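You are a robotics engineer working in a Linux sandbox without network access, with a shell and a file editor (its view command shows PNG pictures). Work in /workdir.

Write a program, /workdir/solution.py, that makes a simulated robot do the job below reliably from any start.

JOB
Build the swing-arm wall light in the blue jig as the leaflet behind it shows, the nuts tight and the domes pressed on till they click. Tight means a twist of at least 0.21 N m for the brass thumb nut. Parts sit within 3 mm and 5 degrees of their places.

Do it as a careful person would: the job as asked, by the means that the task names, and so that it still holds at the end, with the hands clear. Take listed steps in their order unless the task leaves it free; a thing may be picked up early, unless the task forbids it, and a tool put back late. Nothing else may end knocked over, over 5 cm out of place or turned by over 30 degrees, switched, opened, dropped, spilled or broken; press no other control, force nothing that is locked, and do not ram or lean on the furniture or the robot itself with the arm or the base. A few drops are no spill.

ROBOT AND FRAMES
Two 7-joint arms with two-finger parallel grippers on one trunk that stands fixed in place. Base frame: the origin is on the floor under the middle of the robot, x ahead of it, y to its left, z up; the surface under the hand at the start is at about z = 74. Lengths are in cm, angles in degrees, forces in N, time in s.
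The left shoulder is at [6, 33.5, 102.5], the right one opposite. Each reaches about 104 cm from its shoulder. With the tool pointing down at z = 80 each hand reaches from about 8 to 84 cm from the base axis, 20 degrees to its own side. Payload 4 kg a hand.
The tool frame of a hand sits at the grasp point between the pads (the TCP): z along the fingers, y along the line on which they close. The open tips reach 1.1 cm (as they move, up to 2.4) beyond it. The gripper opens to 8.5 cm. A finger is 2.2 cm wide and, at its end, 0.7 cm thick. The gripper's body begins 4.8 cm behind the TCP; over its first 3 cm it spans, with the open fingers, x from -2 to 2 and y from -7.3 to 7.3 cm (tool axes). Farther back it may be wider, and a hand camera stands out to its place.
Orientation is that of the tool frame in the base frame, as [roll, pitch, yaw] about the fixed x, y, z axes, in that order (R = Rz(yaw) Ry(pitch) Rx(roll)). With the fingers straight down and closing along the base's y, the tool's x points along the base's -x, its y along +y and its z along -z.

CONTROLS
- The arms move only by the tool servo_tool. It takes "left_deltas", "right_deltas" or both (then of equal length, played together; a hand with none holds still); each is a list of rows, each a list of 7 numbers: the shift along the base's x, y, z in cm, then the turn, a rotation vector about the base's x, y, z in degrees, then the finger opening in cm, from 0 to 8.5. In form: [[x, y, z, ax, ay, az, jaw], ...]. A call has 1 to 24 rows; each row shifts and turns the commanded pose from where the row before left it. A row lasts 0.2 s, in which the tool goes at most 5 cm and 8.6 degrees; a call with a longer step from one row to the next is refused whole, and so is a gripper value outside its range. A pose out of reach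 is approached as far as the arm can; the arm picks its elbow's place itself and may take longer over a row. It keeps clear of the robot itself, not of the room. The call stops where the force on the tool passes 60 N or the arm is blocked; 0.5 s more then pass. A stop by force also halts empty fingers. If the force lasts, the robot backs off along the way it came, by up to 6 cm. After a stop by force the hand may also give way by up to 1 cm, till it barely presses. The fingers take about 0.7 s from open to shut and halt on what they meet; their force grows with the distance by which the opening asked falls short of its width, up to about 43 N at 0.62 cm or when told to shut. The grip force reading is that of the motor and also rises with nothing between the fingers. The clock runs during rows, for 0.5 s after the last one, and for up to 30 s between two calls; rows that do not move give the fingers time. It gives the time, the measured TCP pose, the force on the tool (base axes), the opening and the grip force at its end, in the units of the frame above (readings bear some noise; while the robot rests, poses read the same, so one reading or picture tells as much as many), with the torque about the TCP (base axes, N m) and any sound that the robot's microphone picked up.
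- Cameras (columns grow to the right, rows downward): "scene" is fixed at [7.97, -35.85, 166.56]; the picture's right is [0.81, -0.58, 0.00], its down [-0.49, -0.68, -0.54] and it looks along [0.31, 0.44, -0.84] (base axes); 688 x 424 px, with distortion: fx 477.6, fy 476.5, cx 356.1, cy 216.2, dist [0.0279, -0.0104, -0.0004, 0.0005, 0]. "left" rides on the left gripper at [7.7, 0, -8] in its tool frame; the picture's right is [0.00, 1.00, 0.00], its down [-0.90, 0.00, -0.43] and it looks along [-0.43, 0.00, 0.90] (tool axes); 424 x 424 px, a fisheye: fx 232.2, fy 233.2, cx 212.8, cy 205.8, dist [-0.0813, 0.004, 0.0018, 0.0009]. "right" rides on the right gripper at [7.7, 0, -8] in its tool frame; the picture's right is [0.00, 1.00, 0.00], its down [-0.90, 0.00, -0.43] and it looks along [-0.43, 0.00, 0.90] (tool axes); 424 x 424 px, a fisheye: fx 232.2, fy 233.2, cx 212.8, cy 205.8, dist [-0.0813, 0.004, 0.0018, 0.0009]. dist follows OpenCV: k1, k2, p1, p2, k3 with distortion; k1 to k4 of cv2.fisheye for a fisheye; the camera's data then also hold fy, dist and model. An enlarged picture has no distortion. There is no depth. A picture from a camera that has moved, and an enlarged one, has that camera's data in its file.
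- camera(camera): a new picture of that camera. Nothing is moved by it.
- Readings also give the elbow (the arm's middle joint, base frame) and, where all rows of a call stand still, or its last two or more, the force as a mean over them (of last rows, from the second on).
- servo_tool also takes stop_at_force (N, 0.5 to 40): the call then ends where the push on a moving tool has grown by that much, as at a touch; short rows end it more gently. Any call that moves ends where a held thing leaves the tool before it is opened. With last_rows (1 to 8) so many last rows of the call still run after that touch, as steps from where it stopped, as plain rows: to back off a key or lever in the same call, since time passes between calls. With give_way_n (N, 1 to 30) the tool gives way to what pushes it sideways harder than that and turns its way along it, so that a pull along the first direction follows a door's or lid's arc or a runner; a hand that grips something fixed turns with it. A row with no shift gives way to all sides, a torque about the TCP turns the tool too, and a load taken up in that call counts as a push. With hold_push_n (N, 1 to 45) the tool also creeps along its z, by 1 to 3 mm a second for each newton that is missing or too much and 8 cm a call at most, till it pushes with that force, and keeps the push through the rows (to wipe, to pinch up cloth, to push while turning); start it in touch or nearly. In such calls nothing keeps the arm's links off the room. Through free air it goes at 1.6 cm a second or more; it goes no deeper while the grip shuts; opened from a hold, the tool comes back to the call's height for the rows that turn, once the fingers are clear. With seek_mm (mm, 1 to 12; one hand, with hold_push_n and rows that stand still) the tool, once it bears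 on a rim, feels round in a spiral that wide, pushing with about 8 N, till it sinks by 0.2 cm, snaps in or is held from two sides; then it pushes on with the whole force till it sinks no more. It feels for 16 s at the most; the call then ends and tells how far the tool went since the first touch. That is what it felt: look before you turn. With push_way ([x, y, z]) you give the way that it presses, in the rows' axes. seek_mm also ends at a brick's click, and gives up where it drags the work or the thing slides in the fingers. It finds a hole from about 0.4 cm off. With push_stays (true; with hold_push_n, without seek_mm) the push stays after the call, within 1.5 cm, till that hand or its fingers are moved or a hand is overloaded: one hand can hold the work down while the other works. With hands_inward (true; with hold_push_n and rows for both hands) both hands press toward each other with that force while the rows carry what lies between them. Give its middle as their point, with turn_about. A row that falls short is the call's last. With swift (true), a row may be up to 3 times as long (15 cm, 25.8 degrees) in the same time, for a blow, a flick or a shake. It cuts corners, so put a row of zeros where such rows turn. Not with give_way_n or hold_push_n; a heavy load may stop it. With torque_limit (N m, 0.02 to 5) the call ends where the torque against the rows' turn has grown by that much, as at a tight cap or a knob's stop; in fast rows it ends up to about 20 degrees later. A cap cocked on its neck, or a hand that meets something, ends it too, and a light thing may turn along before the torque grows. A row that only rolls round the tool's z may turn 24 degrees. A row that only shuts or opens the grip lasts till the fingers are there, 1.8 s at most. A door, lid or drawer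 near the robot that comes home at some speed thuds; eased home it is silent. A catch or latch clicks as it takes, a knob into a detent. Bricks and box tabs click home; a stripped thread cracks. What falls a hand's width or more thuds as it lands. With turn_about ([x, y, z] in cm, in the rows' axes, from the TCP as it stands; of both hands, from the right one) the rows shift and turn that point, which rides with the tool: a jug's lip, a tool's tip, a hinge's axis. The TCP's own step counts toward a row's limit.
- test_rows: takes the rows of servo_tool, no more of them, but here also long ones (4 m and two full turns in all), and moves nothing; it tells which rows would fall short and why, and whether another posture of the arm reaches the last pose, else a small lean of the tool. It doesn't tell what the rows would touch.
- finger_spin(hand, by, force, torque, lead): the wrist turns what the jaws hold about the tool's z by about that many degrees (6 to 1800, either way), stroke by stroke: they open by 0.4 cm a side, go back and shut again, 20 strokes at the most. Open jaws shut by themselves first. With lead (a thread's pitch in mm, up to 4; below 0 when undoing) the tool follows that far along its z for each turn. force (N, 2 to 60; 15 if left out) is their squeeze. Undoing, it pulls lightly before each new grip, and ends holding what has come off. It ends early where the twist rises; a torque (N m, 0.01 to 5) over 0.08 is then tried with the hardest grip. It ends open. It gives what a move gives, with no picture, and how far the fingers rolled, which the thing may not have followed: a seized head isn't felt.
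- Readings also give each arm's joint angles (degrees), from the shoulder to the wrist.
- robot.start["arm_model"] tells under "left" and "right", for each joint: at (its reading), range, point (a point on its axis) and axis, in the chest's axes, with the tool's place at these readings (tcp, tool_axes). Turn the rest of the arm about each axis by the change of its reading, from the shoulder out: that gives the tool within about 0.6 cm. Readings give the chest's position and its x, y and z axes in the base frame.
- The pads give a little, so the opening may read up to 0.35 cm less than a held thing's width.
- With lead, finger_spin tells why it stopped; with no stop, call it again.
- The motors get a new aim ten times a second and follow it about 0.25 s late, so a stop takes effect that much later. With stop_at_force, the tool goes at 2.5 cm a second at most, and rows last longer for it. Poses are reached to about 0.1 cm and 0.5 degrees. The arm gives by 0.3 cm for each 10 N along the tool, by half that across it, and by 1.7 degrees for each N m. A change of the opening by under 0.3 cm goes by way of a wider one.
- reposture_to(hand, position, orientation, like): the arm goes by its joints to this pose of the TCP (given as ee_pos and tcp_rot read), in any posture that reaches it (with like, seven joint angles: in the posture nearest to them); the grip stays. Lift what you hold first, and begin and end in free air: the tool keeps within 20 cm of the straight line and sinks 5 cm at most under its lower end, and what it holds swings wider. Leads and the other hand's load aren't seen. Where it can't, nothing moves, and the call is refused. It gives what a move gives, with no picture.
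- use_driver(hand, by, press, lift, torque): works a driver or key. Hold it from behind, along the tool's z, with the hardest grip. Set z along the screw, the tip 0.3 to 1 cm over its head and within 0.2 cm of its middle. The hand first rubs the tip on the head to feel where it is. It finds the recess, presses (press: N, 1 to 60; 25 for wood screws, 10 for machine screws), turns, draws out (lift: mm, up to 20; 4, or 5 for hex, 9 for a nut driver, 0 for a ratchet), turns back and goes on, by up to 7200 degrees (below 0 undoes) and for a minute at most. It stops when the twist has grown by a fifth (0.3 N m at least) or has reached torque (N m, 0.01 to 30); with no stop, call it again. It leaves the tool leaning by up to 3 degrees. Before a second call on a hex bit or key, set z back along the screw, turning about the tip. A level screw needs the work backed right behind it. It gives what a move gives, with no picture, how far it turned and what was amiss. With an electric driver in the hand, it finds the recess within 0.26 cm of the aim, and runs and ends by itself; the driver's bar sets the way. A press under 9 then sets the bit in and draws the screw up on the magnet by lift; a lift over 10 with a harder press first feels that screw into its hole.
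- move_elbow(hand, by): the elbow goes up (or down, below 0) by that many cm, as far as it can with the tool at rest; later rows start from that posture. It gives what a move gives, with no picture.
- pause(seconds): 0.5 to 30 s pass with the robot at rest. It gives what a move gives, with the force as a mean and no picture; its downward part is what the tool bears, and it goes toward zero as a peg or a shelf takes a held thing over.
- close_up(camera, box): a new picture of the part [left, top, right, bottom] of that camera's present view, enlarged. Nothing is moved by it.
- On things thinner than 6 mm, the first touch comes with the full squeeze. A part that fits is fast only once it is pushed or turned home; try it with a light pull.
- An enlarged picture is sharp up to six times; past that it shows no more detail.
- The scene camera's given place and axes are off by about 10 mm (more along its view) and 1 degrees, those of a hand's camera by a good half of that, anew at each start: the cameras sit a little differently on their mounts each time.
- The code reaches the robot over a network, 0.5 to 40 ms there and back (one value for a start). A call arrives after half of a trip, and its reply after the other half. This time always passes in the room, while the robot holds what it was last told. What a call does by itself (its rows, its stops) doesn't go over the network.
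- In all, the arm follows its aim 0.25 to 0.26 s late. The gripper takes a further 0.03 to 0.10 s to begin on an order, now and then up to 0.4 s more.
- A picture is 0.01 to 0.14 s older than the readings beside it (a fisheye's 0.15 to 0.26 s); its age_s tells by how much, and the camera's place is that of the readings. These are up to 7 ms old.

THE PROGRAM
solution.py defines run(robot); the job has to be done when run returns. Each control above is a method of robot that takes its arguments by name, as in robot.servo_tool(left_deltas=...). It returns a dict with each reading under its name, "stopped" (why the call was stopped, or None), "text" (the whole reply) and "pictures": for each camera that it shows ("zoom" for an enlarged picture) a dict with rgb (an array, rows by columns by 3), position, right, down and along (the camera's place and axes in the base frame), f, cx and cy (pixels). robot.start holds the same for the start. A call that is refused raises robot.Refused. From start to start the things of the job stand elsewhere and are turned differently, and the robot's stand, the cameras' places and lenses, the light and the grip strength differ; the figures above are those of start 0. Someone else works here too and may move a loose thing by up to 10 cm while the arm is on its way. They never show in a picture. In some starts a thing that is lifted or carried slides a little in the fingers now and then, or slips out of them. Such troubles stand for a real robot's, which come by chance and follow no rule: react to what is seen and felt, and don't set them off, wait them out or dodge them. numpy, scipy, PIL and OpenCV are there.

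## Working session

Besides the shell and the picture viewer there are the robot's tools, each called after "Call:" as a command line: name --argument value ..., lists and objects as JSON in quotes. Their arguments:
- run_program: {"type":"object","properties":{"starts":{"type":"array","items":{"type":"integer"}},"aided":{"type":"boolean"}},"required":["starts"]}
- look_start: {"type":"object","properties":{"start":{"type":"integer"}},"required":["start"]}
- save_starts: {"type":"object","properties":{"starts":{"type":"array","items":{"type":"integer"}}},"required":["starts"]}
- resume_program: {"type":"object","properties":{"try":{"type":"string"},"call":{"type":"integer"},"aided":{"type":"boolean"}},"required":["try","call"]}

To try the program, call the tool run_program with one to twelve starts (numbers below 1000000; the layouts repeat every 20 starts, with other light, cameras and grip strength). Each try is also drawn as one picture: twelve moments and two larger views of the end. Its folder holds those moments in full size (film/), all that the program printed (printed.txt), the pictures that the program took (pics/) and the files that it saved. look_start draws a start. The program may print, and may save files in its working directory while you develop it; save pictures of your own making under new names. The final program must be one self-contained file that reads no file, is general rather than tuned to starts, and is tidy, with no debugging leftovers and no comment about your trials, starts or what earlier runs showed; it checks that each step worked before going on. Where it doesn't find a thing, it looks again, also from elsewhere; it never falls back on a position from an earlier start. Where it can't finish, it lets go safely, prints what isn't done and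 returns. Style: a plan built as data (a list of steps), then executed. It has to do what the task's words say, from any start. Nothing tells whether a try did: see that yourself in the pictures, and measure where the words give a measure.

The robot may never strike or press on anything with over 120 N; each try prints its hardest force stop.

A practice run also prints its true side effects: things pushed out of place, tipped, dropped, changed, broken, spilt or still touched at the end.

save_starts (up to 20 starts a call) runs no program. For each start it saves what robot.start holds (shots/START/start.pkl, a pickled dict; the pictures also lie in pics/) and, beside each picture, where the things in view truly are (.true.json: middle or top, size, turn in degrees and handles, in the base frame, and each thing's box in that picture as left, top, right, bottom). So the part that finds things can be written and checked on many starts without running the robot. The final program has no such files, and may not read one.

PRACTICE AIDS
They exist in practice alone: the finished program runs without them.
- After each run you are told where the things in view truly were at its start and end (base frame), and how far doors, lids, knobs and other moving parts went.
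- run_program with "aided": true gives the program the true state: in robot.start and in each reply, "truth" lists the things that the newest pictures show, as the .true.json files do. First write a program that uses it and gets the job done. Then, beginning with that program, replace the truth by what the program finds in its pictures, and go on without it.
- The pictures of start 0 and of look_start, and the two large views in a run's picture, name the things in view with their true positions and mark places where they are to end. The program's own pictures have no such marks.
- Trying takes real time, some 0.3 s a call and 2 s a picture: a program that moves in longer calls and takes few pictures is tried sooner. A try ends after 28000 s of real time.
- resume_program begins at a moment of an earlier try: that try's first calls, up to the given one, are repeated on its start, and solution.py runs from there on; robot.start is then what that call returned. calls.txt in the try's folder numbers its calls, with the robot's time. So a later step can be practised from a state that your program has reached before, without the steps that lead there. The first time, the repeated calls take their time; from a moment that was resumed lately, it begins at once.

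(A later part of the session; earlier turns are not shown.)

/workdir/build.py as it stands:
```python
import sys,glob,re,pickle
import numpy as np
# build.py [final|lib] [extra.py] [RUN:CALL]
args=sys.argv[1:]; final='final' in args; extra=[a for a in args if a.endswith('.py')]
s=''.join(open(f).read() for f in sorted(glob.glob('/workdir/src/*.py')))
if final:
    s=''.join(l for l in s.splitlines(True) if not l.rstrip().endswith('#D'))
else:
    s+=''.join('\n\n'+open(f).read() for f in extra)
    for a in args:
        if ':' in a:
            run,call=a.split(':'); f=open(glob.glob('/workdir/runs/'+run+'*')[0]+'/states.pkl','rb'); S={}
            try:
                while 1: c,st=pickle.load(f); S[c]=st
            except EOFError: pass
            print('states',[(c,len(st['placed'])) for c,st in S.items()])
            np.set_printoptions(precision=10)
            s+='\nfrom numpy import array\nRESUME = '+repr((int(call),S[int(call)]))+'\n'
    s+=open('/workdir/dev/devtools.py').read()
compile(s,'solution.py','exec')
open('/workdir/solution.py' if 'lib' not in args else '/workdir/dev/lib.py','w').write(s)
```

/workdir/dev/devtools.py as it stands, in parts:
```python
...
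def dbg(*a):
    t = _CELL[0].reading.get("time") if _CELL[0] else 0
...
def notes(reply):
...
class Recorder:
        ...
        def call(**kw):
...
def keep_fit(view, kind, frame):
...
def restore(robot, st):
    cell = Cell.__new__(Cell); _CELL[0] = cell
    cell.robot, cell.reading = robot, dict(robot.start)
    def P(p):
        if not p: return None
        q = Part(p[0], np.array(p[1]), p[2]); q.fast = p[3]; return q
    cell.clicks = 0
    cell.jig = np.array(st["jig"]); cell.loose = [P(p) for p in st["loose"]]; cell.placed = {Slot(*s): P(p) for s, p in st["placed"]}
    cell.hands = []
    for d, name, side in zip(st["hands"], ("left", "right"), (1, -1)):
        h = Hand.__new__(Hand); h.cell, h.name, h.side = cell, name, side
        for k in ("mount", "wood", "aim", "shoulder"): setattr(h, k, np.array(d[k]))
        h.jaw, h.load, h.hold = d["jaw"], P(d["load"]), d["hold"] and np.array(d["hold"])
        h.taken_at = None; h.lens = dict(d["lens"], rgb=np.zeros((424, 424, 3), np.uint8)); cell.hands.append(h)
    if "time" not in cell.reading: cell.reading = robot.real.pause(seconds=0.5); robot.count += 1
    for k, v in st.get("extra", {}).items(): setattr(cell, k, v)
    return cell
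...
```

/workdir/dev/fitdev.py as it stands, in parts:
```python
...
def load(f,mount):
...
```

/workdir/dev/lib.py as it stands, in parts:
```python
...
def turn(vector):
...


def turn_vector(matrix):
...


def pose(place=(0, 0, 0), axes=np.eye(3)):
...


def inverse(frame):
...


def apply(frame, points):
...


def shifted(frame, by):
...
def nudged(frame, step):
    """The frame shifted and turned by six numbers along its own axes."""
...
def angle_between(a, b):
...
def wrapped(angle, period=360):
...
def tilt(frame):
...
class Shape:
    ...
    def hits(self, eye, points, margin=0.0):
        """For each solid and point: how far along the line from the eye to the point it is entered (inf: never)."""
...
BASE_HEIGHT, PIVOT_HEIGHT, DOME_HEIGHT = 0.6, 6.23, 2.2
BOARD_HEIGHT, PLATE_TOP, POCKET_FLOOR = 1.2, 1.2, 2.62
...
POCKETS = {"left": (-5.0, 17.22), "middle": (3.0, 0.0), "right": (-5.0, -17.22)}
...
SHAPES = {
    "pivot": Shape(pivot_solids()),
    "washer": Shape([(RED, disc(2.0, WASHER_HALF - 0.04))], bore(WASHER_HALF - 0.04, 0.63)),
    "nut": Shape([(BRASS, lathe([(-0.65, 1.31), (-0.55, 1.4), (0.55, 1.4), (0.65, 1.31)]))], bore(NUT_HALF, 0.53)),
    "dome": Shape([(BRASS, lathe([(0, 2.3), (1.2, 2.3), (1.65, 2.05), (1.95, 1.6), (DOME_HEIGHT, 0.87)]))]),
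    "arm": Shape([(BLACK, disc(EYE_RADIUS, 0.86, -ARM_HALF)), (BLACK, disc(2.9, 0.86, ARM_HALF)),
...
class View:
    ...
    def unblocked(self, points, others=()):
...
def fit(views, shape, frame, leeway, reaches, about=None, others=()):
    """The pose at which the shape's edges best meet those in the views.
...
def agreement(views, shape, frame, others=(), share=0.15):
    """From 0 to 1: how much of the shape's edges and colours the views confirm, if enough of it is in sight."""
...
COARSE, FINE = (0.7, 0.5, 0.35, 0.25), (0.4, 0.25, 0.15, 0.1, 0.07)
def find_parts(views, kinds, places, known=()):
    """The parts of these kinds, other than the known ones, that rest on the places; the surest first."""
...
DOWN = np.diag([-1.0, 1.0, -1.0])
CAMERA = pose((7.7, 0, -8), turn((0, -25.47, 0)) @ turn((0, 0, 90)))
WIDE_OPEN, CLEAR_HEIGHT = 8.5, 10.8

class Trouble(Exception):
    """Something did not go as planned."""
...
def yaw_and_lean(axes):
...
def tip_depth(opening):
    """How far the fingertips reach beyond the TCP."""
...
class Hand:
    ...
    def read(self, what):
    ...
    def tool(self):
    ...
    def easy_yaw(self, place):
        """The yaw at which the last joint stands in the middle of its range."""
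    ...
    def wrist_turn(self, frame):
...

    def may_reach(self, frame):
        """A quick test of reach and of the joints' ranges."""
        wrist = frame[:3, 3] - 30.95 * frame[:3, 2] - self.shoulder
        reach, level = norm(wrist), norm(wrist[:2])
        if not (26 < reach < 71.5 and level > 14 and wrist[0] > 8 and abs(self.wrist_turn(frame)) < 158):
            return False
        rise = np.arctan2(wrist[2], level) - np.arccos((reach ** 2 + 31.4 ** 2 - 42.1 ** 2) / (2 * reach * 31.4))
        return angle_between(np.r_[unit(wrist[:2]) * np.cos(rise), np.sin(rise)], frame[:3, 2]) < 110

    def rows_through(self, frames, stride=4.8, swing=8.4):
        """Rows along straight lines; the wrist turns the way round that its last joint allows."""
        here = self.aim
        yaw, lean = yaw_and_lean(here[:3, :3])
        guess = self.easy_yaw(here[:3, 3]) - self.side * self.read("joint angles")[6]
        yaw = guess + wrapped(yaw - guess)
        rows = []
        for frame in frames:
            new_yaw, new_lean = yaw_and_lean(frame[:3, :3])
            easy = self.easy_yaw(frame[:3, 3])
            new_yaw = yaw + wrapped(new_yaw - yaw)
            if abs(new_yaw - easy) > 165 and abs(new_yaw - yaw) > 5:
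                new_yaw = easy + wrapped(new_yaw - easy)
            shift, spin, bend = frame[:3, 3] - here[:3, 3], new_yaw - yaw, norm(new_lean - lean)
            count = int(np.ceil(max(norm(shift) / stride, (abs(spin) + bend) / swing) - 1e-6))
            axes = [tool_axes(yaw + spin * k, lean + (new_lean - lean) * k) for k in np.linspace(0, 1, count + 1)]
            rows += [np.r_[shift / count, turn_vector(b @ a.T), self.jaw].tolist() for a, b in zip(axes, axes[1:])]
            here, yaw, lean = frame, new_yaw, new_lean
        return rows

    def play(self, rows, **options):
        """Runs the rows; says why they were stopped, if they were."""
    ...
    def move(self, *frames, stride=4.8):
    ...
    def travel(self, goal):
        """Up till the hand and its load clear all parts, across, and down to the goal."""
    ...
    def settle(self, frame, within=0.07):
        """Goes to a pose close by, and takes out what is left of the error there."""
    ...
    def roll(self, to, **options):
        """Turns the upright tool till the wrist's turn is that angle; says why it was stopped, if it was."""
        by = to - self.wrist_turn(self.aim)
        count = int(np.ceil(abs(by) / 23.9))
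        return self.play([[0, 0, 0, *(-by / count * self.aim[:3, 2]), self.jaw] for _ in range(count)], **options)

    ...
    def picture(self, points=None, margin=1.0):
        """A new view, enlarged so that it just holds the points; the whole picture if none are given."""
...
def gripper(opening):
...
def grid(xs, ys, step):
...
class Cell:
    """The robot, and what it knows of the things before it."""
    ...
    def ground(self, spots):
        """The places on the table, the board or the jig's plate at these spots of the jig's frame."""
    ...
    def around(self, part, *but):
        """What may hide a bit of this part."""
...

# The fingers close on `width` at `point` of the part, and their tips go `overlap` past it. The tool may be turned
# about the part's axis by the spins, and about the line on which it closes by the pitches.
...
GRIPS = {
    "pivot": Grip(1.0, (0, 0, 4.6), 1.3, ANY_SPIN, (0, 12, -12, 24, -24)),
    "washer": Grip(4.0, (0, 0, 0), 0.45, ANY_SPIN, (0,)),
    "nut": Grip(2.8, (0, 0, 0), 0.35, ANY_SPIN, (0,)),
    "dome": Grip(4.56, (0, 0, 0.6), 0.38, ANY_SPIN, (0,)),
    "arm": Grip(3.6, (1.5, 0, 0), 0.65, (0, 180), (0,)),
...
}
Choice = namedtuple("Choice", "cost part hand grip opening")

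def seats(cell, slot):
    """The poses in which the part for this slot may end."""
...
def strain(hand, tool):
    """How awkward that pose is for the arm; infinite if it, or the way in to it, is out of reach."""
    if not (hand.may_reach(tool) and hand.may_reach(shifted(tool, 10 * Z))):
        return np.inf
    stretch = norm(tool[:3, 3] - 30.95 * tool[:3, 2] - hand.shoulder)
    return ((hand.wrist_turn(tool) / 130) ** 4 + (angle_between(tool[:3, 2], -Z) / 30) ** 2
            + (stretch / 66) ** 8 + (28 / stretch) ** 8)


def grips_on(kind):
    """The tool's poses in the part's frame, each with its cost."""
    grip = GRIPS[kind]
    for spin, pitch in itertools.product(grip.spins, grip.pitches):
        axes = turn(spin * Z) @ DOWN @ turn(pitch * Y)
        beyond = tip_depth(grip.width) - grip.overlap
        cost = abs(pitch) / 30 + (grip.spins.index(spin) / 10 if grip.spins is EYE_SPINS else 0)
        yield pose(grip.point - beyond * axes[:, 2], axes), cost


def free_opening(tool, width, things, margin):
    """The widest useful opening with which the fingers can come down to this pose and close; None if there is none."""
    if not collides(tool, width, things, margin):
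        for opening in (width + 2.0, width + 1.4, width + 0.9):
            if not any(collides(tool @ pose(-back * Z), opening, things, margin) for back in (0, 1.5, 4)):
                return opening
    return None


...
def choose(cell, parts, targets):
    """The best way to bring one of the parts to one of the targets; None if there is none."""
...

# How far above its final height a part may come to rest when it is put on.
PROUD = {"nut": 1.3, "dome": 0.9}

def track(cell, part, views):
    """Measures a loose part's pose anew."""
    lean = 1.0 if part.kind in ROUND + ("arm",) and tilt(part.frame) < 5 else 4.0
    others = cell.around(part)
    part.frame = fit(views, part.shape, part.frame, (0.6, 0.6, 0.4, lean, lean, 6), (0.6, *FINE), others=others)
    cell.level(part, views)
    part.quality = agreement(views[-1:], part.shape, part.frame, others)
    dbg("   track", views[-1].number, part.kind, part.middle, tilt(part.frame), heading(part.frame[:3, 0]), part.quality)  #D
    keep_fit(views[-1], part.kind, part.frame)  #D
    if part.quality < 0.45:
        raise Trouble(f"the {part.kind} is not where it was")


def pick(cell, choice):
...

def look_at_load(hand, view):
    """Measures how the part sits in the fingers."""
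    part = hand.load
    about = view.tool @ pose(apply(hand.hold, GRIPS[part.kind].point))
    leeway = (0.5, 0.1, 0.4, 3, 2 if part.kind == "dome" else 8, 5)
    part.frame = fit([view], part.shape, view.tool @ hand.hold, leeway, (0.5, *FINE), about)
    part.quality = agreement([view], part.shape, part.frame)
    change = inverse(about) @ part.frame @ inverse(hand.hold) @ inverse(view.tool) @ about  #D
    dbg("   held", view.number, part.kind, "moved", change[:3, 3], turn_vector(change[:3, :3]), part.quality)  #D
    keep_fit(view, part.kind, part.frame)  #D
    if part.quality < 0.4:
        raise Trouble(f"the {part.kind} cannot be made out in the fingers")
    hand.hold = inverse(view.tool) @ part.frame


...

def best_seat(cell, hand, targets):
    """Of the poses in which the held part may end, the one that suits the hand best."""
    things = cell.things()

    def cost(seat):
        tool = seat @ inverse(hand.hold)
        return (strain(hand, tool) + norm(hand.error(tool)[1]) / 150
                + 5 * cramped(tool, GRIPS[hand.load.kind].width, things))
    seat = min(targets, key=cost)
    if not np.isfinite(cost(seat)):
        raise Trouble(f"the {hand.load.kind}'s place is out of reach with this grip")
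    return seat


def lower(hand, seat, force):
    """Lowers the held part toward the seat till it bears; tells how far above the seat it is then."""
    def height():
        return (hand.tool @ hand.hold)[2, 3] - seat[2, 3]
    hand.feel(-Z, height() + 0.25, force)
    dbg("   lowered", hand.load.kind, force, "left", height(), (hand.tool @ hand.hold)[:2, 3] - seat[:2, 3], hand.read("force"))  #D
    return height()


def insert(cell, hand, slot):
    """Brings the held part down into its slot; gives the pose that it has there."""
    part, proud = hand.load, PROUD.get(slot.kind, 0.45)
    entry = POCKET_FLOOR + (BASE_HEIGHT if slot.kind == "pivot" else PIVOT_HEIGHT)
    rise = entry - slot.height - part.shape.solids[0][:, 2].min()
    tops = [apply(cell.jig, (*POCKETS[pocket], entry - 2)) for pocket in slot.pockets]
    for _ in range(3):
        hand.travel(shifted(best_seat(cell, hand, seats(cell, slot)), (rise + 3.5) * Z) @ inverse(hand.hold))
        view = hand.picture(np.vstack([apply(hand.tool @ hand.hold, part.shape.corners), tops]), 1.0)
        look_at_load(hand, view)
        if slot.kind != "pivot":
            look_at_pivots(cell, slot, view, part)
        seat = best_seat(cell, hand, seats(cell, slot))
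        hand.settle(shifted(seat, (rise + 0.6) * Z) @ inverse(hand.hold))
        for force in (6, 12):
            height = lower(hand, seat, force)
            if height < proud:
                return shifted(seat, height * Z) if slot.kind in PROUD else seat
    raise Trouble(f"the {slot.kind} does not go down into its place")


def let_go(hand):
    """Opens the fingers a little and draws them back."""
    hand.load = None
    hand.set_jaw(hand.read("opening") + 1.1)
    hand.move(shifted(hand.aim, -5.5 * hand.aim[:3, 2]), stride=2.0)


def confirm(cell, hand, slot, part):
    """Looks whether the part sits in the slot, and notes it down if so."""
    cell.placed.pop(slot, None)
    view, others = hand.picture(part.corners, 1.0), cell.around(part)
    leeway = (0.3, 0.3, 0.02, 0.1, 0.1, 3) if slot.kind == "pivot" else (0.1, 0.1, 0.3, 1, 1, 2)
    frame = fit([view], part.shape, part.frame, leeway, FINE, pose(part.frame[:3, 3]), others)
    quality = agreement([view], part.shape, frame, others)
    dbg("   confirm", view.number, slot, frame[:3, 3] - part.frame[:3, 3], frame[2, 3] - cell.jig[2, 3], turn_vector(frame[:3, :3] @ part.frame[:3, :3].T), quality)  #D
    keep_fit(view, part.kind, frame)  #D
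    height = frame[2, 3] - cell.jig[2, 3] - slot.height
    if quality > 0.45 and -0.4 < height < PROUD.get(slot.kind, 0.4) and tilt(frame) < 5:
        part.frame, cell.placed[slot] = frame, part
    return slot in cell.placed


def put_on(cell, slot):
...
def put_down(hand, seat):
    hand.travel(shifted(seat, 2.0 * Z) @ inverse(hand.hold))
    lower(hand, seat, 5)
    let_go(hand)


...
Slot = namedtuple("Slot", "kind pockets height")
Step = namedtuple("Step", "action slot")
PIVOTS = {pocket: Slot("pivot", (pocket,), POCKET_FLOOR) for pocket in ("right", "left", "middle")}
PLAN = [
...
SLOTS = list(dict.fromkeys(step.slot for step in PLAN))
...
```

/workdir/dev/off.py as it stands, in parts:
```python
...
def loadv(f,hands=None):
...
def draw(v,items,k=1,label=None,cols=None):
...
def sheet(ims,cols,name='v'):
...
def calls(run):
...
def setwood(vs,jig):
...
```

```bash
cd /workdir; cat >> dev/off.py <<'E'
def fits(run):
    F=[];f=open(run+'/fits.pkl','rb')
    try:
        while 1: F.append(pickle.load(f))
    except EOFError: return F
E
cat > dev/h1.py <<'E'
exec(open('/workdir/dev/off.py').read())
import time
ims=[]
for run,n in [(1,37),(2,37),(2,51),(2,65),(2,79),(2,93),(2,110),(3,21)]:
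    r='runs/015_start%d'%run; v=loadv(r+'/v/%03d.pkl'%n); k,T=[(k,T) for m,k,T in fits(r) if m==n][0]; s=SHAPES[k]
    about=v.tool@pose(apply(inverse(v.tool)@T,GRIPS[k].point)); held=inverse(about)@T
    t=time.time(); res=[]
    for z,p in itertools.product((0,.9,1.8),(0,-12,12,-25,25,-40,40)):
        a=nudged(about,np.array([0,0,z,0,p,0]))
        f=fit([v],s,a@held,(.6,.1,.6,8,10,12),(1.2,1.0,0.8,0.6,*FINE),about@pose((0,0,z)))
        res.append((agreement([v],s,f),z,p,f))
    res.sort(key=lambda x:-x[0]); q,z,p,f=res[0]; ch=inverse(about)@f@inverse(held)
    print(run,n,k,[(round(float(a),2),b,c) for a,b,c,_ in res[:4]],ch[:3,3],turn_vector(ch[:3,:3]),round(time.time()-t,1))
    ims.append(draw(v,[(s,f)],1.1))
sheet(ims,4)
E
python3 dev/h1.py
```

```text
1 37 lamp [(0.86, 0, -12), (0.85, 0.9, -12), (0.76, 0, -25), (0.49, 0, -40)] [ 0.13  0.01 -0.1 ] [  0.69 -12.87   1.98] 0.5
2 37 lamp [(0.87, 0, -40), (0.82, 0.9, -40), (0.73, 1.8, -25), (0.71, 1.8, -40)] [0.13 0.01 0.25] [ -1.59 -33.76  -3.27] 0.5
2 51 lamp [(0.89, 0, -40), (0.86, 0.9, -40), (0.86, 1.8, -40), (0.58, 1.8, -25)] [0.06 0.02 0.24] [  0.56 -40.79   5.32] 0.5
2 65 lamp [(0.39, 0.9, -25), (0.33, 1.8, -40), (0.33, 0.9, -12), (0.32, 1.8, -12)] [0.41 0.01 0.81] [ -1.87 -28.76  -2.08] 0.5
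2 79 lamp [(0.38, 0, -40), (0.37, 0.9, -25), (0.37, 0, -25), (0.36, 0.9, -40)] [ 0.2   0.01 -0.05] [ -0.23 -36.19  -2.98] 0.5
2 93 lamp [(0.91, 0, 0), (0.91, 0, -12), (0.91, 0.9, 0), (0.7, 0.9, -12)] [-0.06  0.03  0.11] [-0.58 -2.21 -2.73] 0.5
2 110 bracket [(0.57, 0, 0), (0.51, 0, 12), (0.44, 0.9, 0), (0.4, 0, -12)] [ 0.02 -0.01  0.01] [-3.05  1.32 -1.73] 0.4
3 21 pivot [(0.94, 1.8, -12), (0.94, 1.8, 0), (0.74, 1.8, 12), (0.57, 0.9, 0)] [ 0.   -0.04  2.33] [-0.73  0.09 -0.24] 0.4
```

View /workdir/view/v.png

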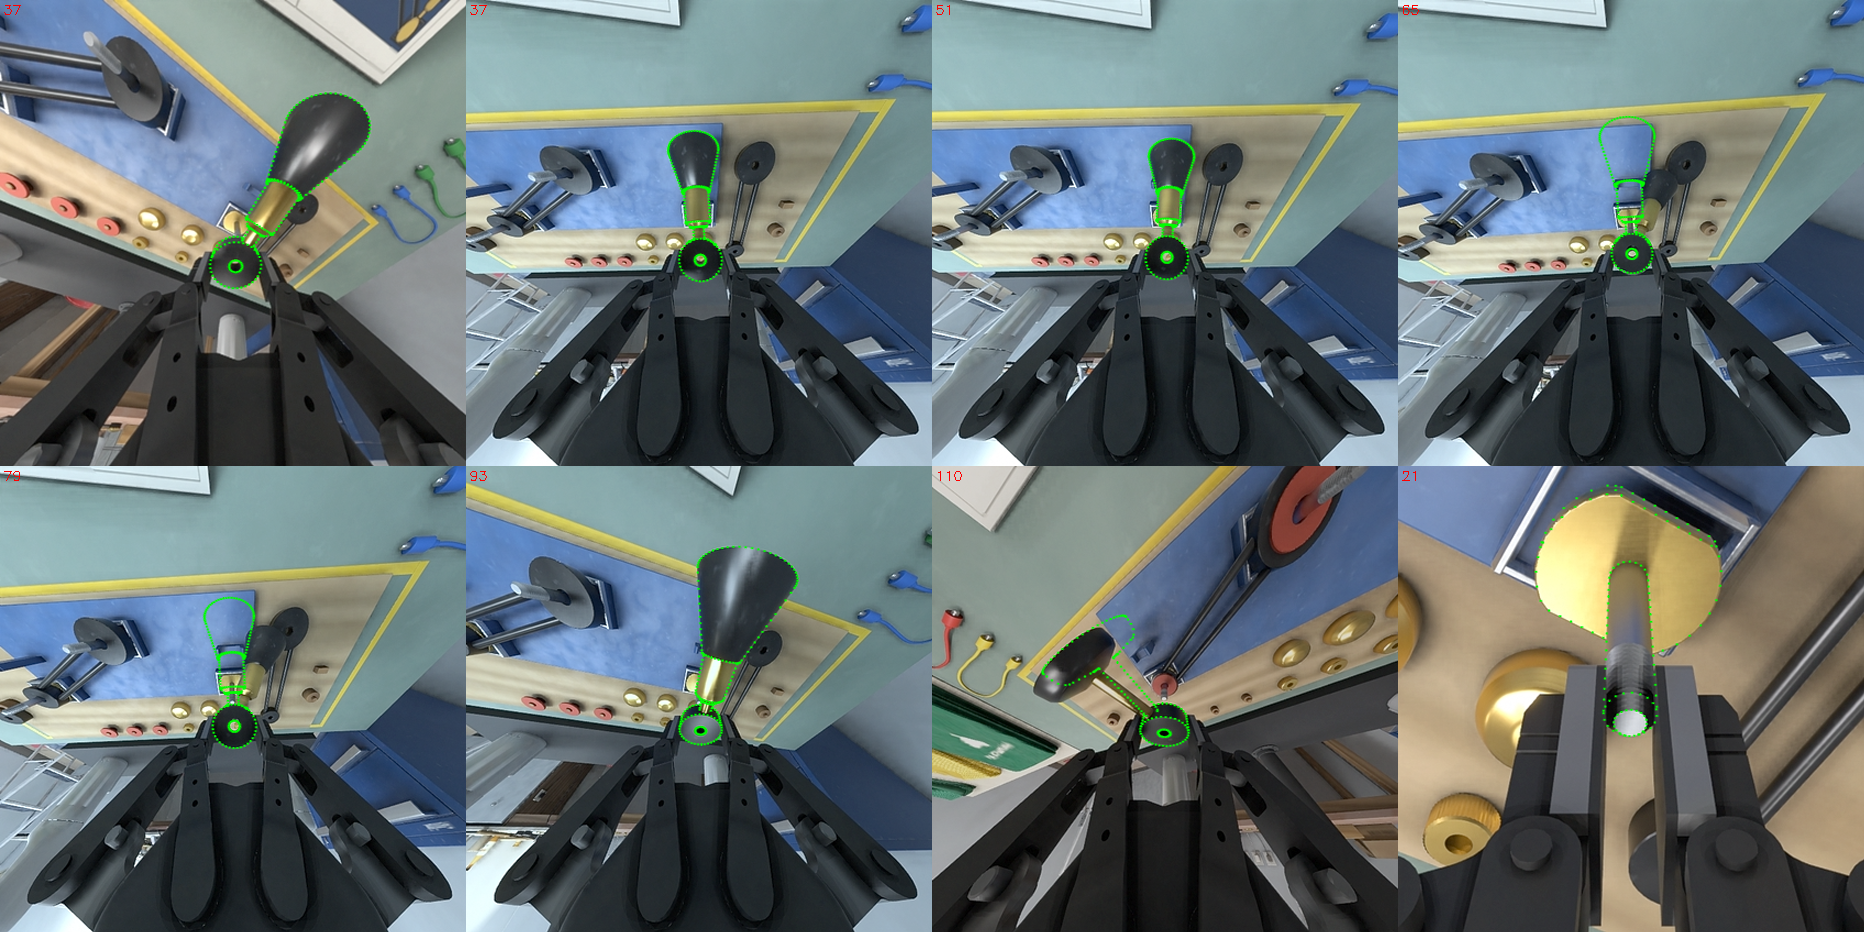

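```bash
cd /workdir; cat > dev/sub.py <<'E'
def sub(f,a,b,n=1):
    f='/workdir/src/'+[x for x in __import__('os').listdir('/workdir/src') if x.startswith(f)][0] if len(f)==1 else f
    s=open(f).read(); assert a in s,(f,a); open(f,'w').write(s.replace(a,b) if n==0 else s.replace(a,b,n))
def between(f,a,b,new):
    f='/workdir/src/'+[x for x in __import__('os').listdir('/workdir/src') if x.startswith(f)][0] if len(f)==1 else f
    s=open(f).read(); i=s.index(a); j=s.index(b,i+1) if b else len(s); open(f,'w').write(s[:i]+new+s[j:])
E
python3 - <<'E'
exec(open('/workdir/dev/sub.py').read())
sub('d','''    def may_reach(''','''    def aimed_yaw(self):
        """The yaw of the aim, counted the way round that the last joint has gone."""
        guess = self.easy_yaw(self.aim[:3, 3]) - self.side * self.read("joint angles")[6]
        return guess + wrapped(yaw_and_lean(self.aim[:3, :3])[0] - guess)

    def may_reach(''')
sub('d',''' and wrist[0] > 8 and abs(self.wrist_turn(frame)) < 158):''',''' and wrist[0] > 8):''')
sub('d','''        here = self.aim
        yaw, lean = yaw_and_lean(here[:3, :3])
        guess = self.easy_yaw(here[:3, 3]) - self.side * self.read("joint angles")[6]
        yaw = guess + wrapped(yaw - guess)
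        rows = []
''','''        here, rows = self.aim, []
        yaw, lean = self.aimed_yaw(), yaw_and_lean(here[:3, :3])[1]
''')
sub('d','''            if abs(new_yaw - easy) > 165 and abs(new_yaw - yaw) > 5:''','''            if abs(new_yaw - easy) > (180 if abs(new_yaw - yaw) > 20 else 200):''')
sub('d','by = to - self.wrist_turn(self.aim)','by = self.easy_yaw(self.aim[:3, 3]) + to - self.aimed_yaw()')
sub('d','WIDE_OPEN, CLEAR_HEIGHT = 8.5, 10.8','WIDE_OPEN, CLEAR_HEIGHT = 8.5, 11.8')
between('f','# The fingers close on','Choice =','''# The fingers close on `width` at `point` of the part, and their tips go past it by one of the overlaps. The tool may
# be turned by the spins about the part's z, by the rolls about its x, and by the pitches about the line of closing.
Grip = namedtuple("Grip", "width point overlaps spins rolls pitches")
ANY_SPIN, ANY_ROLL = range(0, 360, 15), (0, 10, -10, 20, -20, 32, -32)
GRIPS = {
    "pivot": Grip(1.0, (0, 0, 4.6), (1.3,), ANY_SPIN, (0,), (0, 12, -12, 24, -24)),
    "washer": Grip(4.0, (0, 0, 0), (0.4, 0.09), ANY_SPIN, (0,), (0,)),
    "nut": Grip(2.8, (0, 0, 0), (0.35,), ANY_SPIN, (0,), (0,)),
    "dome": Grip(4.6, (0, 0, 0.6), (0.38,), ANY_SPIN, (0,), (0,)),
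    "arm": Grip(3.6, (1.5, 0, 0), (0.65,), (0, 180), (0,), (0,)),
    "lamp": Grip(2.78, (4.15, 0, 0), (0.8,), (0, 180), ANY_ROLL, (0, 8, -8)),
    "bracket": Grip(1.18, (3.85, 0, 0), (0.7,), (0, 180), ANY_ROLL, (0, 8, -8)),
}
''')
between('f','    for spin, pitch in','def free_opening','''    for overlap, spin, roll, pitch in itertools.product(grip.overlaps, grip.spins, grip.rolls, grip.pitches):
        axes = turn(roll * X) @ turn(spin * Z) @ DOWN @ turn(pitch * Y)
        place = grip.point - (tip_depth(grip.width) - overlap) * axes[:, 2]
        yield pose(place, axes), abs(pitch) / 30 + abs(roll) / 100 + 2 * grip.overlaps.index(overlap)


''')
sub('f','(hand.wrist_turn(tool) / 130) ** 4','(hand.wrist_turn(tool) / 135) ** 4')
sub('h','Slot("pivot", (pocket,), POCKET_FLOOR)','Slot("pivot", (pocket,), 2.68)')
between('g','# How far above','def track','''# How far above its final height a part may be let go, if that is more than a little.
PROUD = {"washer": 0.9, "nut": 1.3, "dome": 0.9}


''')
between('g','def look_at_load','def best_seat','''def look_at_load(hand, also):
    """Measures how the part sits in the fingers, even if it has slid or swung; gives a view that holds `also` too."""
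    part = hand.load
    for margin in (1.0, 3.0, 1.0):
        view = hand.picture(np.vstack([apply(hand.tool @ hand.hold, part.shape.corners), also]), margin)
        about, frame = view.tool @ pose(apply(hand.hold, GRIPS[part.kind].point)), view.tool @ hand.hold
        if margin > 1:
            moves = [np.array([0, 0, z, 0, pitch, 0]) for z in (0, 0.9, 1.8) for pitch in (0, -12, 12, -25, 25, -40, 40)]
            fits = [fit([view], part.shape, nudged(about, move) @ inverse(about) @ frame, (0.6, 0.1, 0.6, 8, 10, 12),
                        (1.2, 1.0, 0.8, 0.6, *FINE), about @ pose(move[:3])) for move in moves]
            frame = max(fits, key=lambda frame: agreement([view], part.shape, frame))
        else:
            leeway = (0.5, 0.1, 0.4, 3, 4 if part.kind == "dome" else 8, 5)
            frame = fit([view], part.shape, frame, leeway, (0.5, *FINE), about)
        quality = agreement([view], part.shape, frame)
        change = inverse(about) @ frame @ inverse(hand.hold) @ inverse(view.tool) @ about  #D
        dbg("   held", view.number, part.kind, "moved", change[:3, 3], turn_vector(change[:3, :3]), quality)  #D
        keep_fit(view, part.kind, frame)  #D
        if quality > 0.6:
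            hand.hold = inverse(view.tool) @ frame
            view.blockers.append((part.shape, frame))
            if margin == 1 and quality > 0.68:
                return view
    if quality > 0.6:
        return view
    raise Trouble(f"the {part.kind} cannot be made out in the fingers")


def look_at_pivots(cell, slot, view):
    """Measures anew where the tips of the slot's pivots are, if they show well."""
    for pivot in (cell.placed[PIVOTS[pocket]] for pocket in slot.pockets):
        others = cell.around(pivot)
        frame = fit([view], pivot.shape, pivot.frame, (0.1, 0.1, 0.02, 0.8, 0.8, 2), (0.3, 0.2, 0.15, 0.1, 0.07),
                    pose(pivot.frame[:3, 3]), others)
        tip = apply(frame, (PIVOT_HEIGHT + 0.05) * Z)
        dbg("   pivot", view.number, tip[:2] - pivot.frame[:2, 3], tilt(frame), view.unblocked(tip[None], others)[0], agreement([view], pivot.shape, frame, others))  #D
        keep_fit(view, "pivot", frame)  #D
        if view.unblocked(tip[None], others)[0] and agreement([view], pivot.shape, frame, others) > 0.4:
            pivot.frame[:2, 3] = tip[:2]


def past_load(hand, tool, points):
    """A pose beside that one from which the camera sees the points past the fingers and their load."""
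    def hidden(frame):
        eye = apply(frame, CAMERA[:3, 3])
        return sum(np.isfinite(shape.hits(apply(inverse(at), eye), apply(inverse(at), points), 0.7)).any(0).sum()
                   for shape, at in ((gripper(hand.read("opening")), frame), (hand.load.shape, frame @ hand.hold)))
    steps = [(0, 0), (-1, 0), (-2, 0), (-3, 0), (0, 3.5), (0, -3.5), (0, 5), (0, -5)]
    frames = [shifted(tool, tool[:3, :2] @ step * [1, 1, 0]) for step in steps]
    return min(filter(hand.may_reach, frames), key=hidden, default=tool)


''')
between('g','def insert','def let_go','''def wiggle(hand):
    """Pushes down gently while circling ever wider, till the held part has sunk in; stops if it does not."""
    angles = np.radians(np.arange(0, 1081, 45))
    path = np.c_[np.cos(angles), np.sin(angles)] * np.linspace(0, 0.3, len(angles))[:, None]
    hand.play([[*step, -0.035, 0, 0, 0, hand.jaw] for step in np.diff(path, axis=0)], stop_at_force=15)


def insert(cell, hand, slot):
    """Brings the held part down into its slot; gives the pose that it has there."""
    part = hand.load
    entry = POCKET_FLOOR + (BASE_HEIGHT if slot.kind == "pivot" else PIVOT_HEIGHT)
    rise = entry - slot.height - part.shape.solids[0][:, 2].min()
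    tips = apply(cell.jig, [(*POCKETS[pocket], entry) for pocket in slot.pockets])
    for _ in range(3):
        above = shifted(best_seat(cell, hand, seats(cell, slot)), (rise + 3.5) * Z) @ inverse(hand.hold)
        hand.travel(above if slot.kind == "pivot" else past_load(hand, above, tips))
        view = look_at_load(hand, np.vstack([tips, tips - 2 * Z]))
        if slot.kind != "pivot":
            look_at_pivots(cell, slot, view)
        seat = best_seat(cell, hand, seats(cell, slot))
        above = shifted(seat, (rise + 0.6) * Z) @ inverse(hand.hold)
        hand.move(shifted(above, 1.5 * Z), stride=2.0)
        hand.settle(above)
        for force in (6, 12):
            height = lower(hand, seat, force)
            if height < PROUD.get(slot.kind, 0.45):
                return shifted(seat, height * Z) if slot.kind in ("nut", "dome") else seat
    raise Trouble(f"the {slot.kind} does not go down into its place")


''')
sub('g','''        part.frame, cell.placed[slot] = frame, part
''','''        part.frame, cell.placed[slot] = frame, part
        if slot.kind not in ("pivot", "dome"):
            look_at_pivots(cell, slot, view)
''')
sub('g','''    hand.travel(shifted(seat, 2.0 * Z) @ inverse(hand.hold))''','''    hand.travel(shifted(seat, 7.0 * Z) @ inverse(hand.hold))''')
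sub('g','entry = POCKET_FLOOR +','entry = PIVOTS["left"].height +')
sub('/workdir/dev/devtools.py','Slot(*s): P(p)','next(o for o in SLOTS if tuple(o[:2]) == tuple(s[:2])): P(p)')
E
cat > dev/x_w.py <<'E'
def resumed(cell):
    slot=next(s for s in SLOTS if s not in cell.placed)
    choice=choose(cell,[p for p in cell.loose if p.kind==slot.kind],seats(cell,slot)); hand=choice.hand
    pick(cell,choice); part=hand.load
    entry = PIVOTS["left"].height + (BASE_HEIGHT if slot.kind == "pivot" else PIVOT_HEIGHT)
    rise = entry - slot.height - part.shape.solids[0][:, 2].min()
    tips = apply(cell.jig, [(*POCKETS[pocket], entry) for pocket in slot.pockets])
    for off,how in [((.15,0),'w'),((0,.2),'s'),((-.2,0),'w'),((.2,.1),'s'),((0,-.3),'w'),((-.3,0),'s'),((.25,.25),'w'),((-.25,.25),'s')]:
        above = shifted(best_seat(cell, hand, seats(cell, slot)), (rise + 3.5) * Z) @ inverse(hand.hold)
        hand.travel(above if slot.kind == "pivot" else past_load(hand, above, tips))
        view = look_at_load(hand, np.vstack([tips, tips - 2 * Z]))
        if slot.kind != "pivot": look_at_pivots(cell, slot, view)
        seat = best_seat(cell, hand, seats(cell, slot))
        hand.settle(shifted(seat, (rise + 0.6) * Z+[*off,0]) @ inverse(hand.hold))
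        dbg('TRY',off,how,'rise',rise)
        h=lower(hand,seat,6)
        if h>PROUD.get(slot.kind,.45):
            if how=='w':
                wiggle(hand); dbg('  wiggled',(hand.tool@hand.hold)[:3,3]-seat[:3,3],hand.read('force'),notes(cell.reading)[:200])
            else:
                r=cell.call('servo_tool',**{hand.name+'_deltas':[[0]*6+[0]]*2},hold_push_n=6,seek_mm=4,push_way=[0,0,-1]); hand.aim=hand.tool
                dbg('  sought',(hand.tool@hand.hold)[:3,3]-seat[:3,3],hand.read('force'),notes(r)[:300])
            h=(hand.tool@hand.hold)[2,3]-seat[2,3]
            if h>PROUD.get(slot.kind,.45): lower(hand,seat,6)
        hand.move(shifted(hand.aim,(rise+1-((hand.tool@hand.hold)[2,3]-seat[2,3]))*Z),stride=.6)
E
python3 build.py dev/x_w.py 015_start0:169
```

```text
states [(57, 0), (80, 1), (100, 2), (121, 3), (144, 4), (169, 5), (190, 6), (212, 7), (232, 8), (256, 9), (278, 10), (298, 11), (346, 11), (368, 12), (414, 12), (435, 13), (484, 13), (505, 14), (529, 15)]
```

Call:
resume_program --try "015_start0" --call 169 --aided true

```text
start 0: the program ran to its end; ended at 368 s after 81 calls; force stops 0; side effects: sw washer2 is still touched; picture: runs/016_start0/film.png
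truly, at the start (base frame, cm): short twin-rod arm middle [50.3, 36.0, 76.1], turned -180.0 degrees; short twin-rod arm middle [50.3, -17.0, 76.1], turned -180.0 degrees; black wall bracket middle [57.6, 49.4, 76.5], turned 150.0 degrees; black lamp head middle [47.5, -28.5, 77.0], turned 143.0 degrees; flat-sided brass pivot middle [43.4, 42.3, 78.3], turned -7.0 degrees; red friction washer middle [37.0, 28.0, 76.6], turned -90.0 degrees; flat-sided brass pivot middle [43.7, 20.7, 78.3], turned -90.0 degrees; red friction washer middle [37.0, 20.7, 76.6], turned -90.0 degrees; flat-sided brass pivot middle [43.7, 13.4, 78.3], turned -90.0 degrees; red friction washer middle [37.0, 13.4, 76.6], turned -90.0 degrees; brass thumb nut middle [34.9, 7.1, 75.8], turned 77.0 degrees; brass dome middle [43.5, 5.6, 76.3], turned -90.0 degrees; brass thumb nut middle [36.7, -1.7, 75.8], turned -90.0 degrees; brass dome middle [43.5, -1.7, 76.3], turned -90.0 degrees; brass thumb nut middle [36.7, -9.0, 75.8], turned -90.0 degrees; brass dome middle [43.5, -9.0, 76.3], turned -90.0 degrees
truly, at the end (base frame, cm): short twin-rod arm middle [55.5, 17.8, 79.4], turned 115.0 degrees; short twin-rod arm middle [50.3, -17.0, 76.1], turned 180.0 degrees; black wall bracket middle [57.6, 49.4, 76.5], turned 150.0 degrees; black lamp head middle [56.3, -7.6, 79.4], turned -90.0 degrees; flat-sided brass pivot middle [59.5, 9.5, 81.0], turned -91.0 degrees; red friction washer middle [37.0, 28.0, 76.6], turned -90.0 degrees; flat-sided brass pivot middle [51.4, 26.7, 81.0], turned -90.0 degrees; red friction washer middle [37.0, 20.7, 76.6], turned -90.0 degrees; flat-sided brass pivot middle [51.4, -7.6, 81.0], turned -90.0 degrees; red friction washer middle [51.3, -7.6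, 85.3], turned -88.0 degrees; brass thumb nut middle [34.9, 7.1, 75.8], turned 76.0 degrees; brass dome middle [43.5, 5.6, 76.3], turned -90.0 degrees; brass thumb nut middle [36.7, -1.7, 75.8], turned -90.0 degrees; brass dome middle [43.5, -1.7, 76.3], turned -90.0 degrees; brass thumb nut middle [36.7, -9.0, 75.8], turned -90.0 degrees; brass dome middle [43.5, -9.0, 76.3], turned -90.0 degrees
9 [-0.36  0.05] [-0.3, 0.1, 0.2]
[233 341s]   sought [-0.16  0.01  0.3 ] [0.9, 0.5, 1.6] the right tool went since the first touch: [0.08, 0.0, -3.39] | stopped in row 2 (right hand): it sank and bears again, or is held from two sides; the commanded pose is now the measured one
[237 345s]    held 509 washer moved [-0.  0.  0.] [-0.01  0.    0.01] 0.824
[237 345s]    pivot 509 [-0.11  0.06] 0.276 True 0.884
[239 347s]    settled 1 [ 0.03 -0.06 -0.07] [-0.09  0.06 -0.16]
[239 347s] TRY (0.25, 0.25) w rise 3.790
[240 348s]    short: right [-0.06 -0.02 -4.07] [-0.16  0.11  0.02] [24.8, 39.5, -7.0, 85.7, 5.6, 55.2, 26.3] stopped in row 4 (right hand): the force on the tool changed by as much as was asked; the commanded pose now lies on the row's line, as far along as t
[240 348s]    lowered washer 6 left 3.808 [0.31 0.22] [0.6, -0.9, 1.5]
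[241 352s]    short: right [ 0.22 -0.14 -0.85] [0. 0. 0.] [24.8, 39.6, -7.1, 85.5, 5.7, 55.3, 26.2] stopped in row 19 (right hand): the force on the tool changed by as much as was asked; the commanded pose now lies on the row's line, as far along as 
[241 352s]   wiggled [0.39 0.36 3.82] [-1.8, -0.8, 0.9] stopped in row 19 (right hand): the force on the tool changed by as much as was asked; the commanded pose now lies on the row's line, as far along as the tool got
[242 354s]    short: right [-0.01  0.01 -4.07] [0. 0. 0.] [24.8, 39.7, -7.1, 85.5, 5.7, 55.3, 26.2] stopped in row 3 (right hand): the force on the tool changed by as much as was asked; the commanded pose now lies on the row's line, as far along as t
[242 354s]    lowered washer 6 left 3.818 [0.4  0.35] [-0.6, -0.4, 1.0]
[246 357s]    held 510 washer moved [-0.   -0.   -0.01] [ 0.13 -0.08 -0.01] 0.838
[246 357s]    pivot 510 [0.07 0.05] 0.327 True 0.865
[247 358s]    settled 0 [-0.01  0.03  0.23] [ 0.05 -0.05  0.13]
[247 358s] TRY (-0.25, 0.25) s rise 3.790
[248 359s]    short: right [-0.04  0.08 -3.68] [-0.02  0.22  0.13] [25.0, 39.1, -7.2, 87.0, 6.0, 54.1, 25.6] stopped in row 5 (right hand): the force on the tool changed by as much as was asked; the commanded pose now lies on the row's line, as far along as t
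[248 359s]    lowered washer 6 left 3.653 [-0.21  0.17] [0.1, -0.3, -0.5]
[249 365s]   sought [-0.11  0.11  0.33] [-0.1, -0.9, 2.4] the right tool went since the first touch: [0.08, -0.05, -3.29] | stopped in row 2 (right hand): it sank and bears again, or is held from two sides; the commanded pose is now the measured one
real time 688 s, cpu 3 s, 510 views
```

```bash
cd /workdir; grep -v -E "settled|short:" runs/016_start0/printed.txt | cut -c1-230
```

```text
[172 236s]    track 501 washer [37.02 13.37 76.57] 0.000 -1.651 0.951
[175 238s]    track 502 washer [37.03 13.38 76.57] 0.000 -1.929 0.973
[179 245s]    gripped washer 3.920 42.100 [0.03 0.11 0.08] [0.05 0.08 0.07] [0.7, -0.7, 0.2]
[183 249s]    held 503 washer moved [0.04 0.03 0.  ] [-0.01  0.13  0.03] 0.824
[183 249s]    pivot 503 [-0.06  0.05] 0.117 True 0.839
[186 252s] TRY (0.15, 0) w rise 3.790
[187 257s]    lowered washer 6 left 0.310 [0.11 0.  ] [0.6, -0.5, 1.0]
[191 261s]    held 504 washer moved [-0.  0.  0.] [-0.04  0.01  0.01] 0.825
[191 261s]    pivot 504 [ 0.08 -0.08] 0.193 True 0.901
[195 264s] TRY (0, 0.2) s rise 3.790
[196 269s]    lowered washer 6 left 0.298 [-0.04  0.17] [-1.0, -0.6, 1.6]
[200 273s]    held 505 washer moved [ 0.   -0.   -0.01] [ 0.1   0.13 -0.03] 0.832
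[200 273s]    pivot 505 [-0.05  0.05] 0.157 True 0.870
[204 276s] TRY (-0.2, 0) w rise 3.790
[205 281s]    lowered washer 6 left 0.314 [-0.07 -0.04] [2.1, 1.6, 1.0]
[209 285s]    held 506 washer moved [-0.    0.   -0.01] [ 0.01  0.04 -0.03] 0.853
[209 285s]    pivot 506 [-0.03 -0.1 ] 0.361 True 0.828
[211 287s] TRY (0.2, 0.1) s rise 3.790
[212 288s]    lowered washer 6 left 3.559 [0.11 0.05] [0.4, -0.2, -0.2]
[213 308s]   sought [0.07 0.27 0.3 ] [-1.6, -4.6, 6.2] the right tool went since the first touch: [-0.11, 0.17, -0.01]
[217 313s]    held 507 washer moved [-0.   -0.    0.01] [-0.05 -0.19  0.01] 0.806
[217 313s]    pivot 507 [0.01 0.16] 0.501 True 0.859
[220 316s] TRY (0, -0.3) w rise 3.790
[221 317s]    lowered washer 6 left 3.566 [ 0.02 -0.21] [-0.6, -0.7, -0.1]
[222 323s]   wiggled [ 0.36 -0.33  2.62] [-1.5, 0.1, 0.1] 
[223 326s]    lowered washer 6 left 0.305 [ 0.22 -0.19] [-2.5, 1.5, 0.9]
[227 330s]    held 508 washer moved [ 0.  0. -0.] [-0.01  0.09  0.01] 0.826
[227 330s]    pivot 508 [ 0.11 -0.16] 0.465 True 0.863
[231 333s] TRY (-0.3, 0) s rise 3.790
[232 335s]    lowered washer 6 left 3.819 [-0.36  0.05] [-0.3, 0.1, 0.2]
[233 341s]   sought [-0.16  0.01  0.3 ] [0.9, 0.5, 1.6] the right tool went since the first touch: [0.08, 0.0, -3.39] | stopped in row 2 (right hand): it sank and bears again, or is held from two sides; the commanded pose is now t
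[237 345s]    held 509 washer moved [-0.  0.  0.] [-0.01  0.    0.01] 0.824
[237 345s]    pivot 509 [-0.11  0.06] 0.276 True 0.884
[239 347s] TRY (0.25, 0.25) w rise 3.790
[240 348s]    lowered washer 6 left 3.808 [0.31 0.22] [0.6, -0.9, 1.5]
[241 352s]   wiggled [0.39 0.36 3.82] [-1.8, -0.8, 0.9] stopped in row 19 (right hand): the force on the tool changed by as much as was asked; the commanded pose now lies on the row's line, as far along as the tool got
[242 354s]    lowered washer 6 left 3.818 [0.4  0.35] [-0.6, -0.4, 1.0]
[246 357s]    held 510 washer moved [-0.   -0.   -0.01] [ 0.13 -0.08 -0.01] 0.838
[246 357s]    pivot 510 [0.07 0.05] 0.327 True 0.865
[247 358s] TRY (-0.25, 0.25) s rise 3.790
[248 359s]    lowered washer 6 left 3.653 [-0.21  0.17] [0.1, -0.3, -0.5]
[249 365s]   sought [-0.11  0.11  0.33] [-0.1, -0.9, 2.4] the right tool went since the first touch: [0.08, -0.05, -3.29] | stopped in row 2 (right hand): it sank and bears again, or is held from two sides; the commanded pose is n
real time 688 s, cpu 3 s, 510 views
```

```bash
cd /workdir; python3 - <<'E'
exec(open('/workdir/dev/sub.py').read())
between('g','def wiggle','def insert','''def seek(hand, seat):
    """Feels round for the way in and pushes on; tells how far above the seat the held part is then."""
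    hand.cell.call("servo_tool", **{f"{hand.name}_deltas": [[0] * 7] * 2}, hold_push_n=8, seek_mm=4, push_way=[0, 0, -1])
    hand.aim = hand.tool
    dbg("   sought", (hand.tool @ hand.hold)[:3, 3] - seat[:3, 3], hand.read("force"), notes(hand.cell.reading)[:150])  #D
    return (hand.tool @ hand.hold)[2, 3] - seat[2, 3]


''')
sub('g','''        for force in (6, 12):
            height = lower(hand, seat, force)
''','''        for way_down in (lower, seek):
            height = way_down(hand, seat)
''')
sub('g','def lower(hand, seat, force):','def lower(hand, seat):')
sub('g','height() + 0.25, force)','height() + 0.25, 6)')
sub('g','hand.load.kind, force, "left"','hand.load.kind, "left"')
sub('g','lower(hand, seat, 5)','lower(hand, seat)')
E
cat dev/g1.py; cat dev/f1.py | head -30
```

```text
exec(open('/workdir/dev/off.py').read())
for run_ in sys.argv[1:]:
    vs=[loadv(f) for f in sorted(glob.glob(run_+'/v/*.pkl'))[10:16]]
    jig=vs[0].d['jig']; setwood(vs,jig)
    cell=Cell(types.SimpleNamespace(start=calls(run_)[0])); cell.jig=jig
    t=_time.time(); found=find_parts(vs,SHAPES,cell.ground(grid((-30, 14), (-56, 56), 0.5))); print(run_,_time.time()-t)
    for kind in SHAPES: cell.loose += [p for p in found if p.kind == kind][:sum(s.kind==kind for s in PLAN)]
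    print('extra',[(p.kind,round(p.quality,2)) for p in found if p not in cell.loose])
    for step in PLAN:
        t=_time.time(); c=choose(cell,[p for p in cell.loose if p.kind==step.kind],seats(cell,step))
        if c is None: print(step,'NONE'); continue
        tool=c.part.frame@c.grip
        print(step.kind,step.pockets,c.hand.name,c.part.middle,'tilt %.0f cost %.1f open %.1f'%(tilt(c.part.frame),c.cost,c.opening),'wrist %.0f lean %.0f'%(c.hand.wrist_turn(tool),angle_between(tool[:3,2],-Z)),'%.1fs'%(_time.time()-t))
        cell.loose.remove(c.part); c.part.frame=seats(cell,step)[0]; cell.placed[step]=c.part
exec(open('/workdir/dev/off.py').read())
for run in sys.argv[1:]:
    vs=[loadv(f) for f in sorted(glob.glob(run+'/v/*.pkl'))[10:16]]
    jig=vs[0].d['jig']; setwood(vs,jig)
    spots=apply(jig,[(x,y,0) for x in np.arange(-30,14,.5) for y in np.arange(-56,56,.5)])[:,:2]
    t=_time.time(); P=find_parts(vs,SHAPES,spots,jig[2,3]-.3); print(run,'%.1fs'%(_time.time()-t))
    T=start_truth(run); used=set(); ok=[]
    for p in P:
        k=min((k for k in T if k[0]==p.kind),key=lambda k:norm(p.middle-k[1]),default=None)
        if k and norm(p.middle-k[1])<1.5:
            used.add(k); ok.append('%s %.2f/%.1f/%d'%(p.kind[:3],p.quality,norm(p.middle-k[1]),min(abs(tilt(p.frame)-T[k]['tilt']),abs(180-tilt(p.frame)-T[k]['tilt']))))
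        elif p.quality>.4: print('   extra',p.kind,'%.2f'%p.quality,p.middle,'%.0f'%tilt(p.frame))
    print('  ',' '.join(ok)); print('   missed',[k for k in T if k not in used])
sheet([draw(v,[(p.shape,p.frame) for p in P],1.2) for v in vs],3)
```

```bash
cd /workdir; python3 build.py lib; cat > dev/g1.py <<'E'
exec(open('/workdir/dev/off.py').read())
for run_ in sys.argv[1:]:
    fs=sorted(glob.glob(run_+'/v/*.pkl'))[10:18]
    vs=[loadv(f) for f in fs]
    jig=vs[0].d['jig']; setwood(vs,jig)
    cell=Cell(types.SimpleNamespace(start=calls(run_)[0])); cell.jig=jig
    t=_time.time(); found=find_parts(vs,SHAPES,cell.ground(grid((-30, 14), (-56, 56), 0.5))); print(run_,_time.time()-t)
    for kind in SHAPES: cell.loose += [p for p in found if p.kind == kind][:sum(s.kind==kind for s in SLOTS)]
    print('extra',[(p.kind,round(float(p.quality),2)) for p in found if p not in cell.loose])
    for step in SLOTS:
        t=_time.time(); c=choose(cell,[p for p in cell.loose if p.kind==step.kind],seats(cell,step))
        if c is None: print(step,'NONE'); continue
        tool=c.part.frame@c.grip; t2=seats(cell,step)[0]@c.grip
        if step.kind in('lamp','bracket') or c.cost>7: print(step.kind,step.pockets,c.hand.name,c.part.middle,'tilt %.0f cost %.1f open %.1f'%(tilt(c.part.frame),c.cost,c.opening),'wrist %.0f lean %.0f -> %.0f %.0f'%(c.hand.wrist_turn(tool),angle_between(tool[:3,2],-Z),c.hand.wrist_turn(t2),angle_between(t2[:3,2],-Z)),'%.1fs'%(_time.time()-t))
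        cell.loose.remove(c.part); c.part.frame=seats(cell,step)[0]; cell.placed[step]=c.part
E
(python3 dev/g1.py runs/015_start{0,1,2,3} runs/007_start4 runs/008_start5 > /tmp/a.txt 2>&1 &) ; python3 dev/g1.py runs/008_start{7,9,10,12,16} ; sleep 45; cat /tmp/a.txt
```

```text
runs/008_start7 4.053992748260498
extra [('nut', 0.43), ('nut', 0.43), ('bracket', 0.42)]
pivot ('middle',) left [44.01 39.54 78.14] tilt 1 cost 7.1 open 3.0 wrist -7 lean 1 -> 13 0 0.1sTraceback (most recent call last):
  File "/workdir/dev/g1.py", line 11, in <module>
    t=_time.time(); c=choose(cell,[p for p in cell.loose if p.kind==step.kind],seats(cell,step))
                      ~~~~~~^^^^^^^^^^^^^^^^^^^^^^^^^^^^^^^^^^^^^^^^^^^^^^^^^^^^^^^^^^^^^^^^^^^^
  File "<string>", line 1030, in choose
IndexError: list index out of range
```

```bash
cd /workdir; cat /tmp/a.txt; ls runs/008_start7/v | wc -l; ls runs/007_start4/v | wc -l; nproc; uptime
```

```text
12
16
2
 05:59:00 up  2:57,  0 users,  load average: 0.64, 0.18, 0.06
```

```bash
cd /workdir; sed -i "s#fs=sorted(glob.glob(run_+'/v/\*.pkl'))\[10:18\]#fs=sorted(glob.glob(run_+'/v/*.pkl')); print(len(fs)); fs=fs[10:18] if len(fs)>12 else fs[-6:]#" dev/g1.py; for r in 5 7 9 10 12 16; do ls runs/008_start$r/v | wc -l; done; python3 dev/g1.py runs/008_start{7,9,10,12,16} 2>&1 | tail -30; cat /tmp/a.txt
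```

```text
16
12
16
16
14
16
12
runs/008_start7 8.529906511306763
extra [('bracket', 0.47), ('nut', 0.42), ('nut', 0.4)]
Traceback (most recent call last):
  File "/workdir/dev/g1.py", line 11, in <module>
    t=_time.time(); c=choose(cell,[p for p in cell.loose if p.kind==step.kind],seats(cell,step))
                      ~~~~~~^^^^^^^^^^^^^^^^^^^^^^^^^^^^^^^^^^^^^^^^^^^^^^^^^^^^^^^^^^^^^^^^^^^^
  File "<string>", line 1030, in choose
IndexError: list index out of range
```

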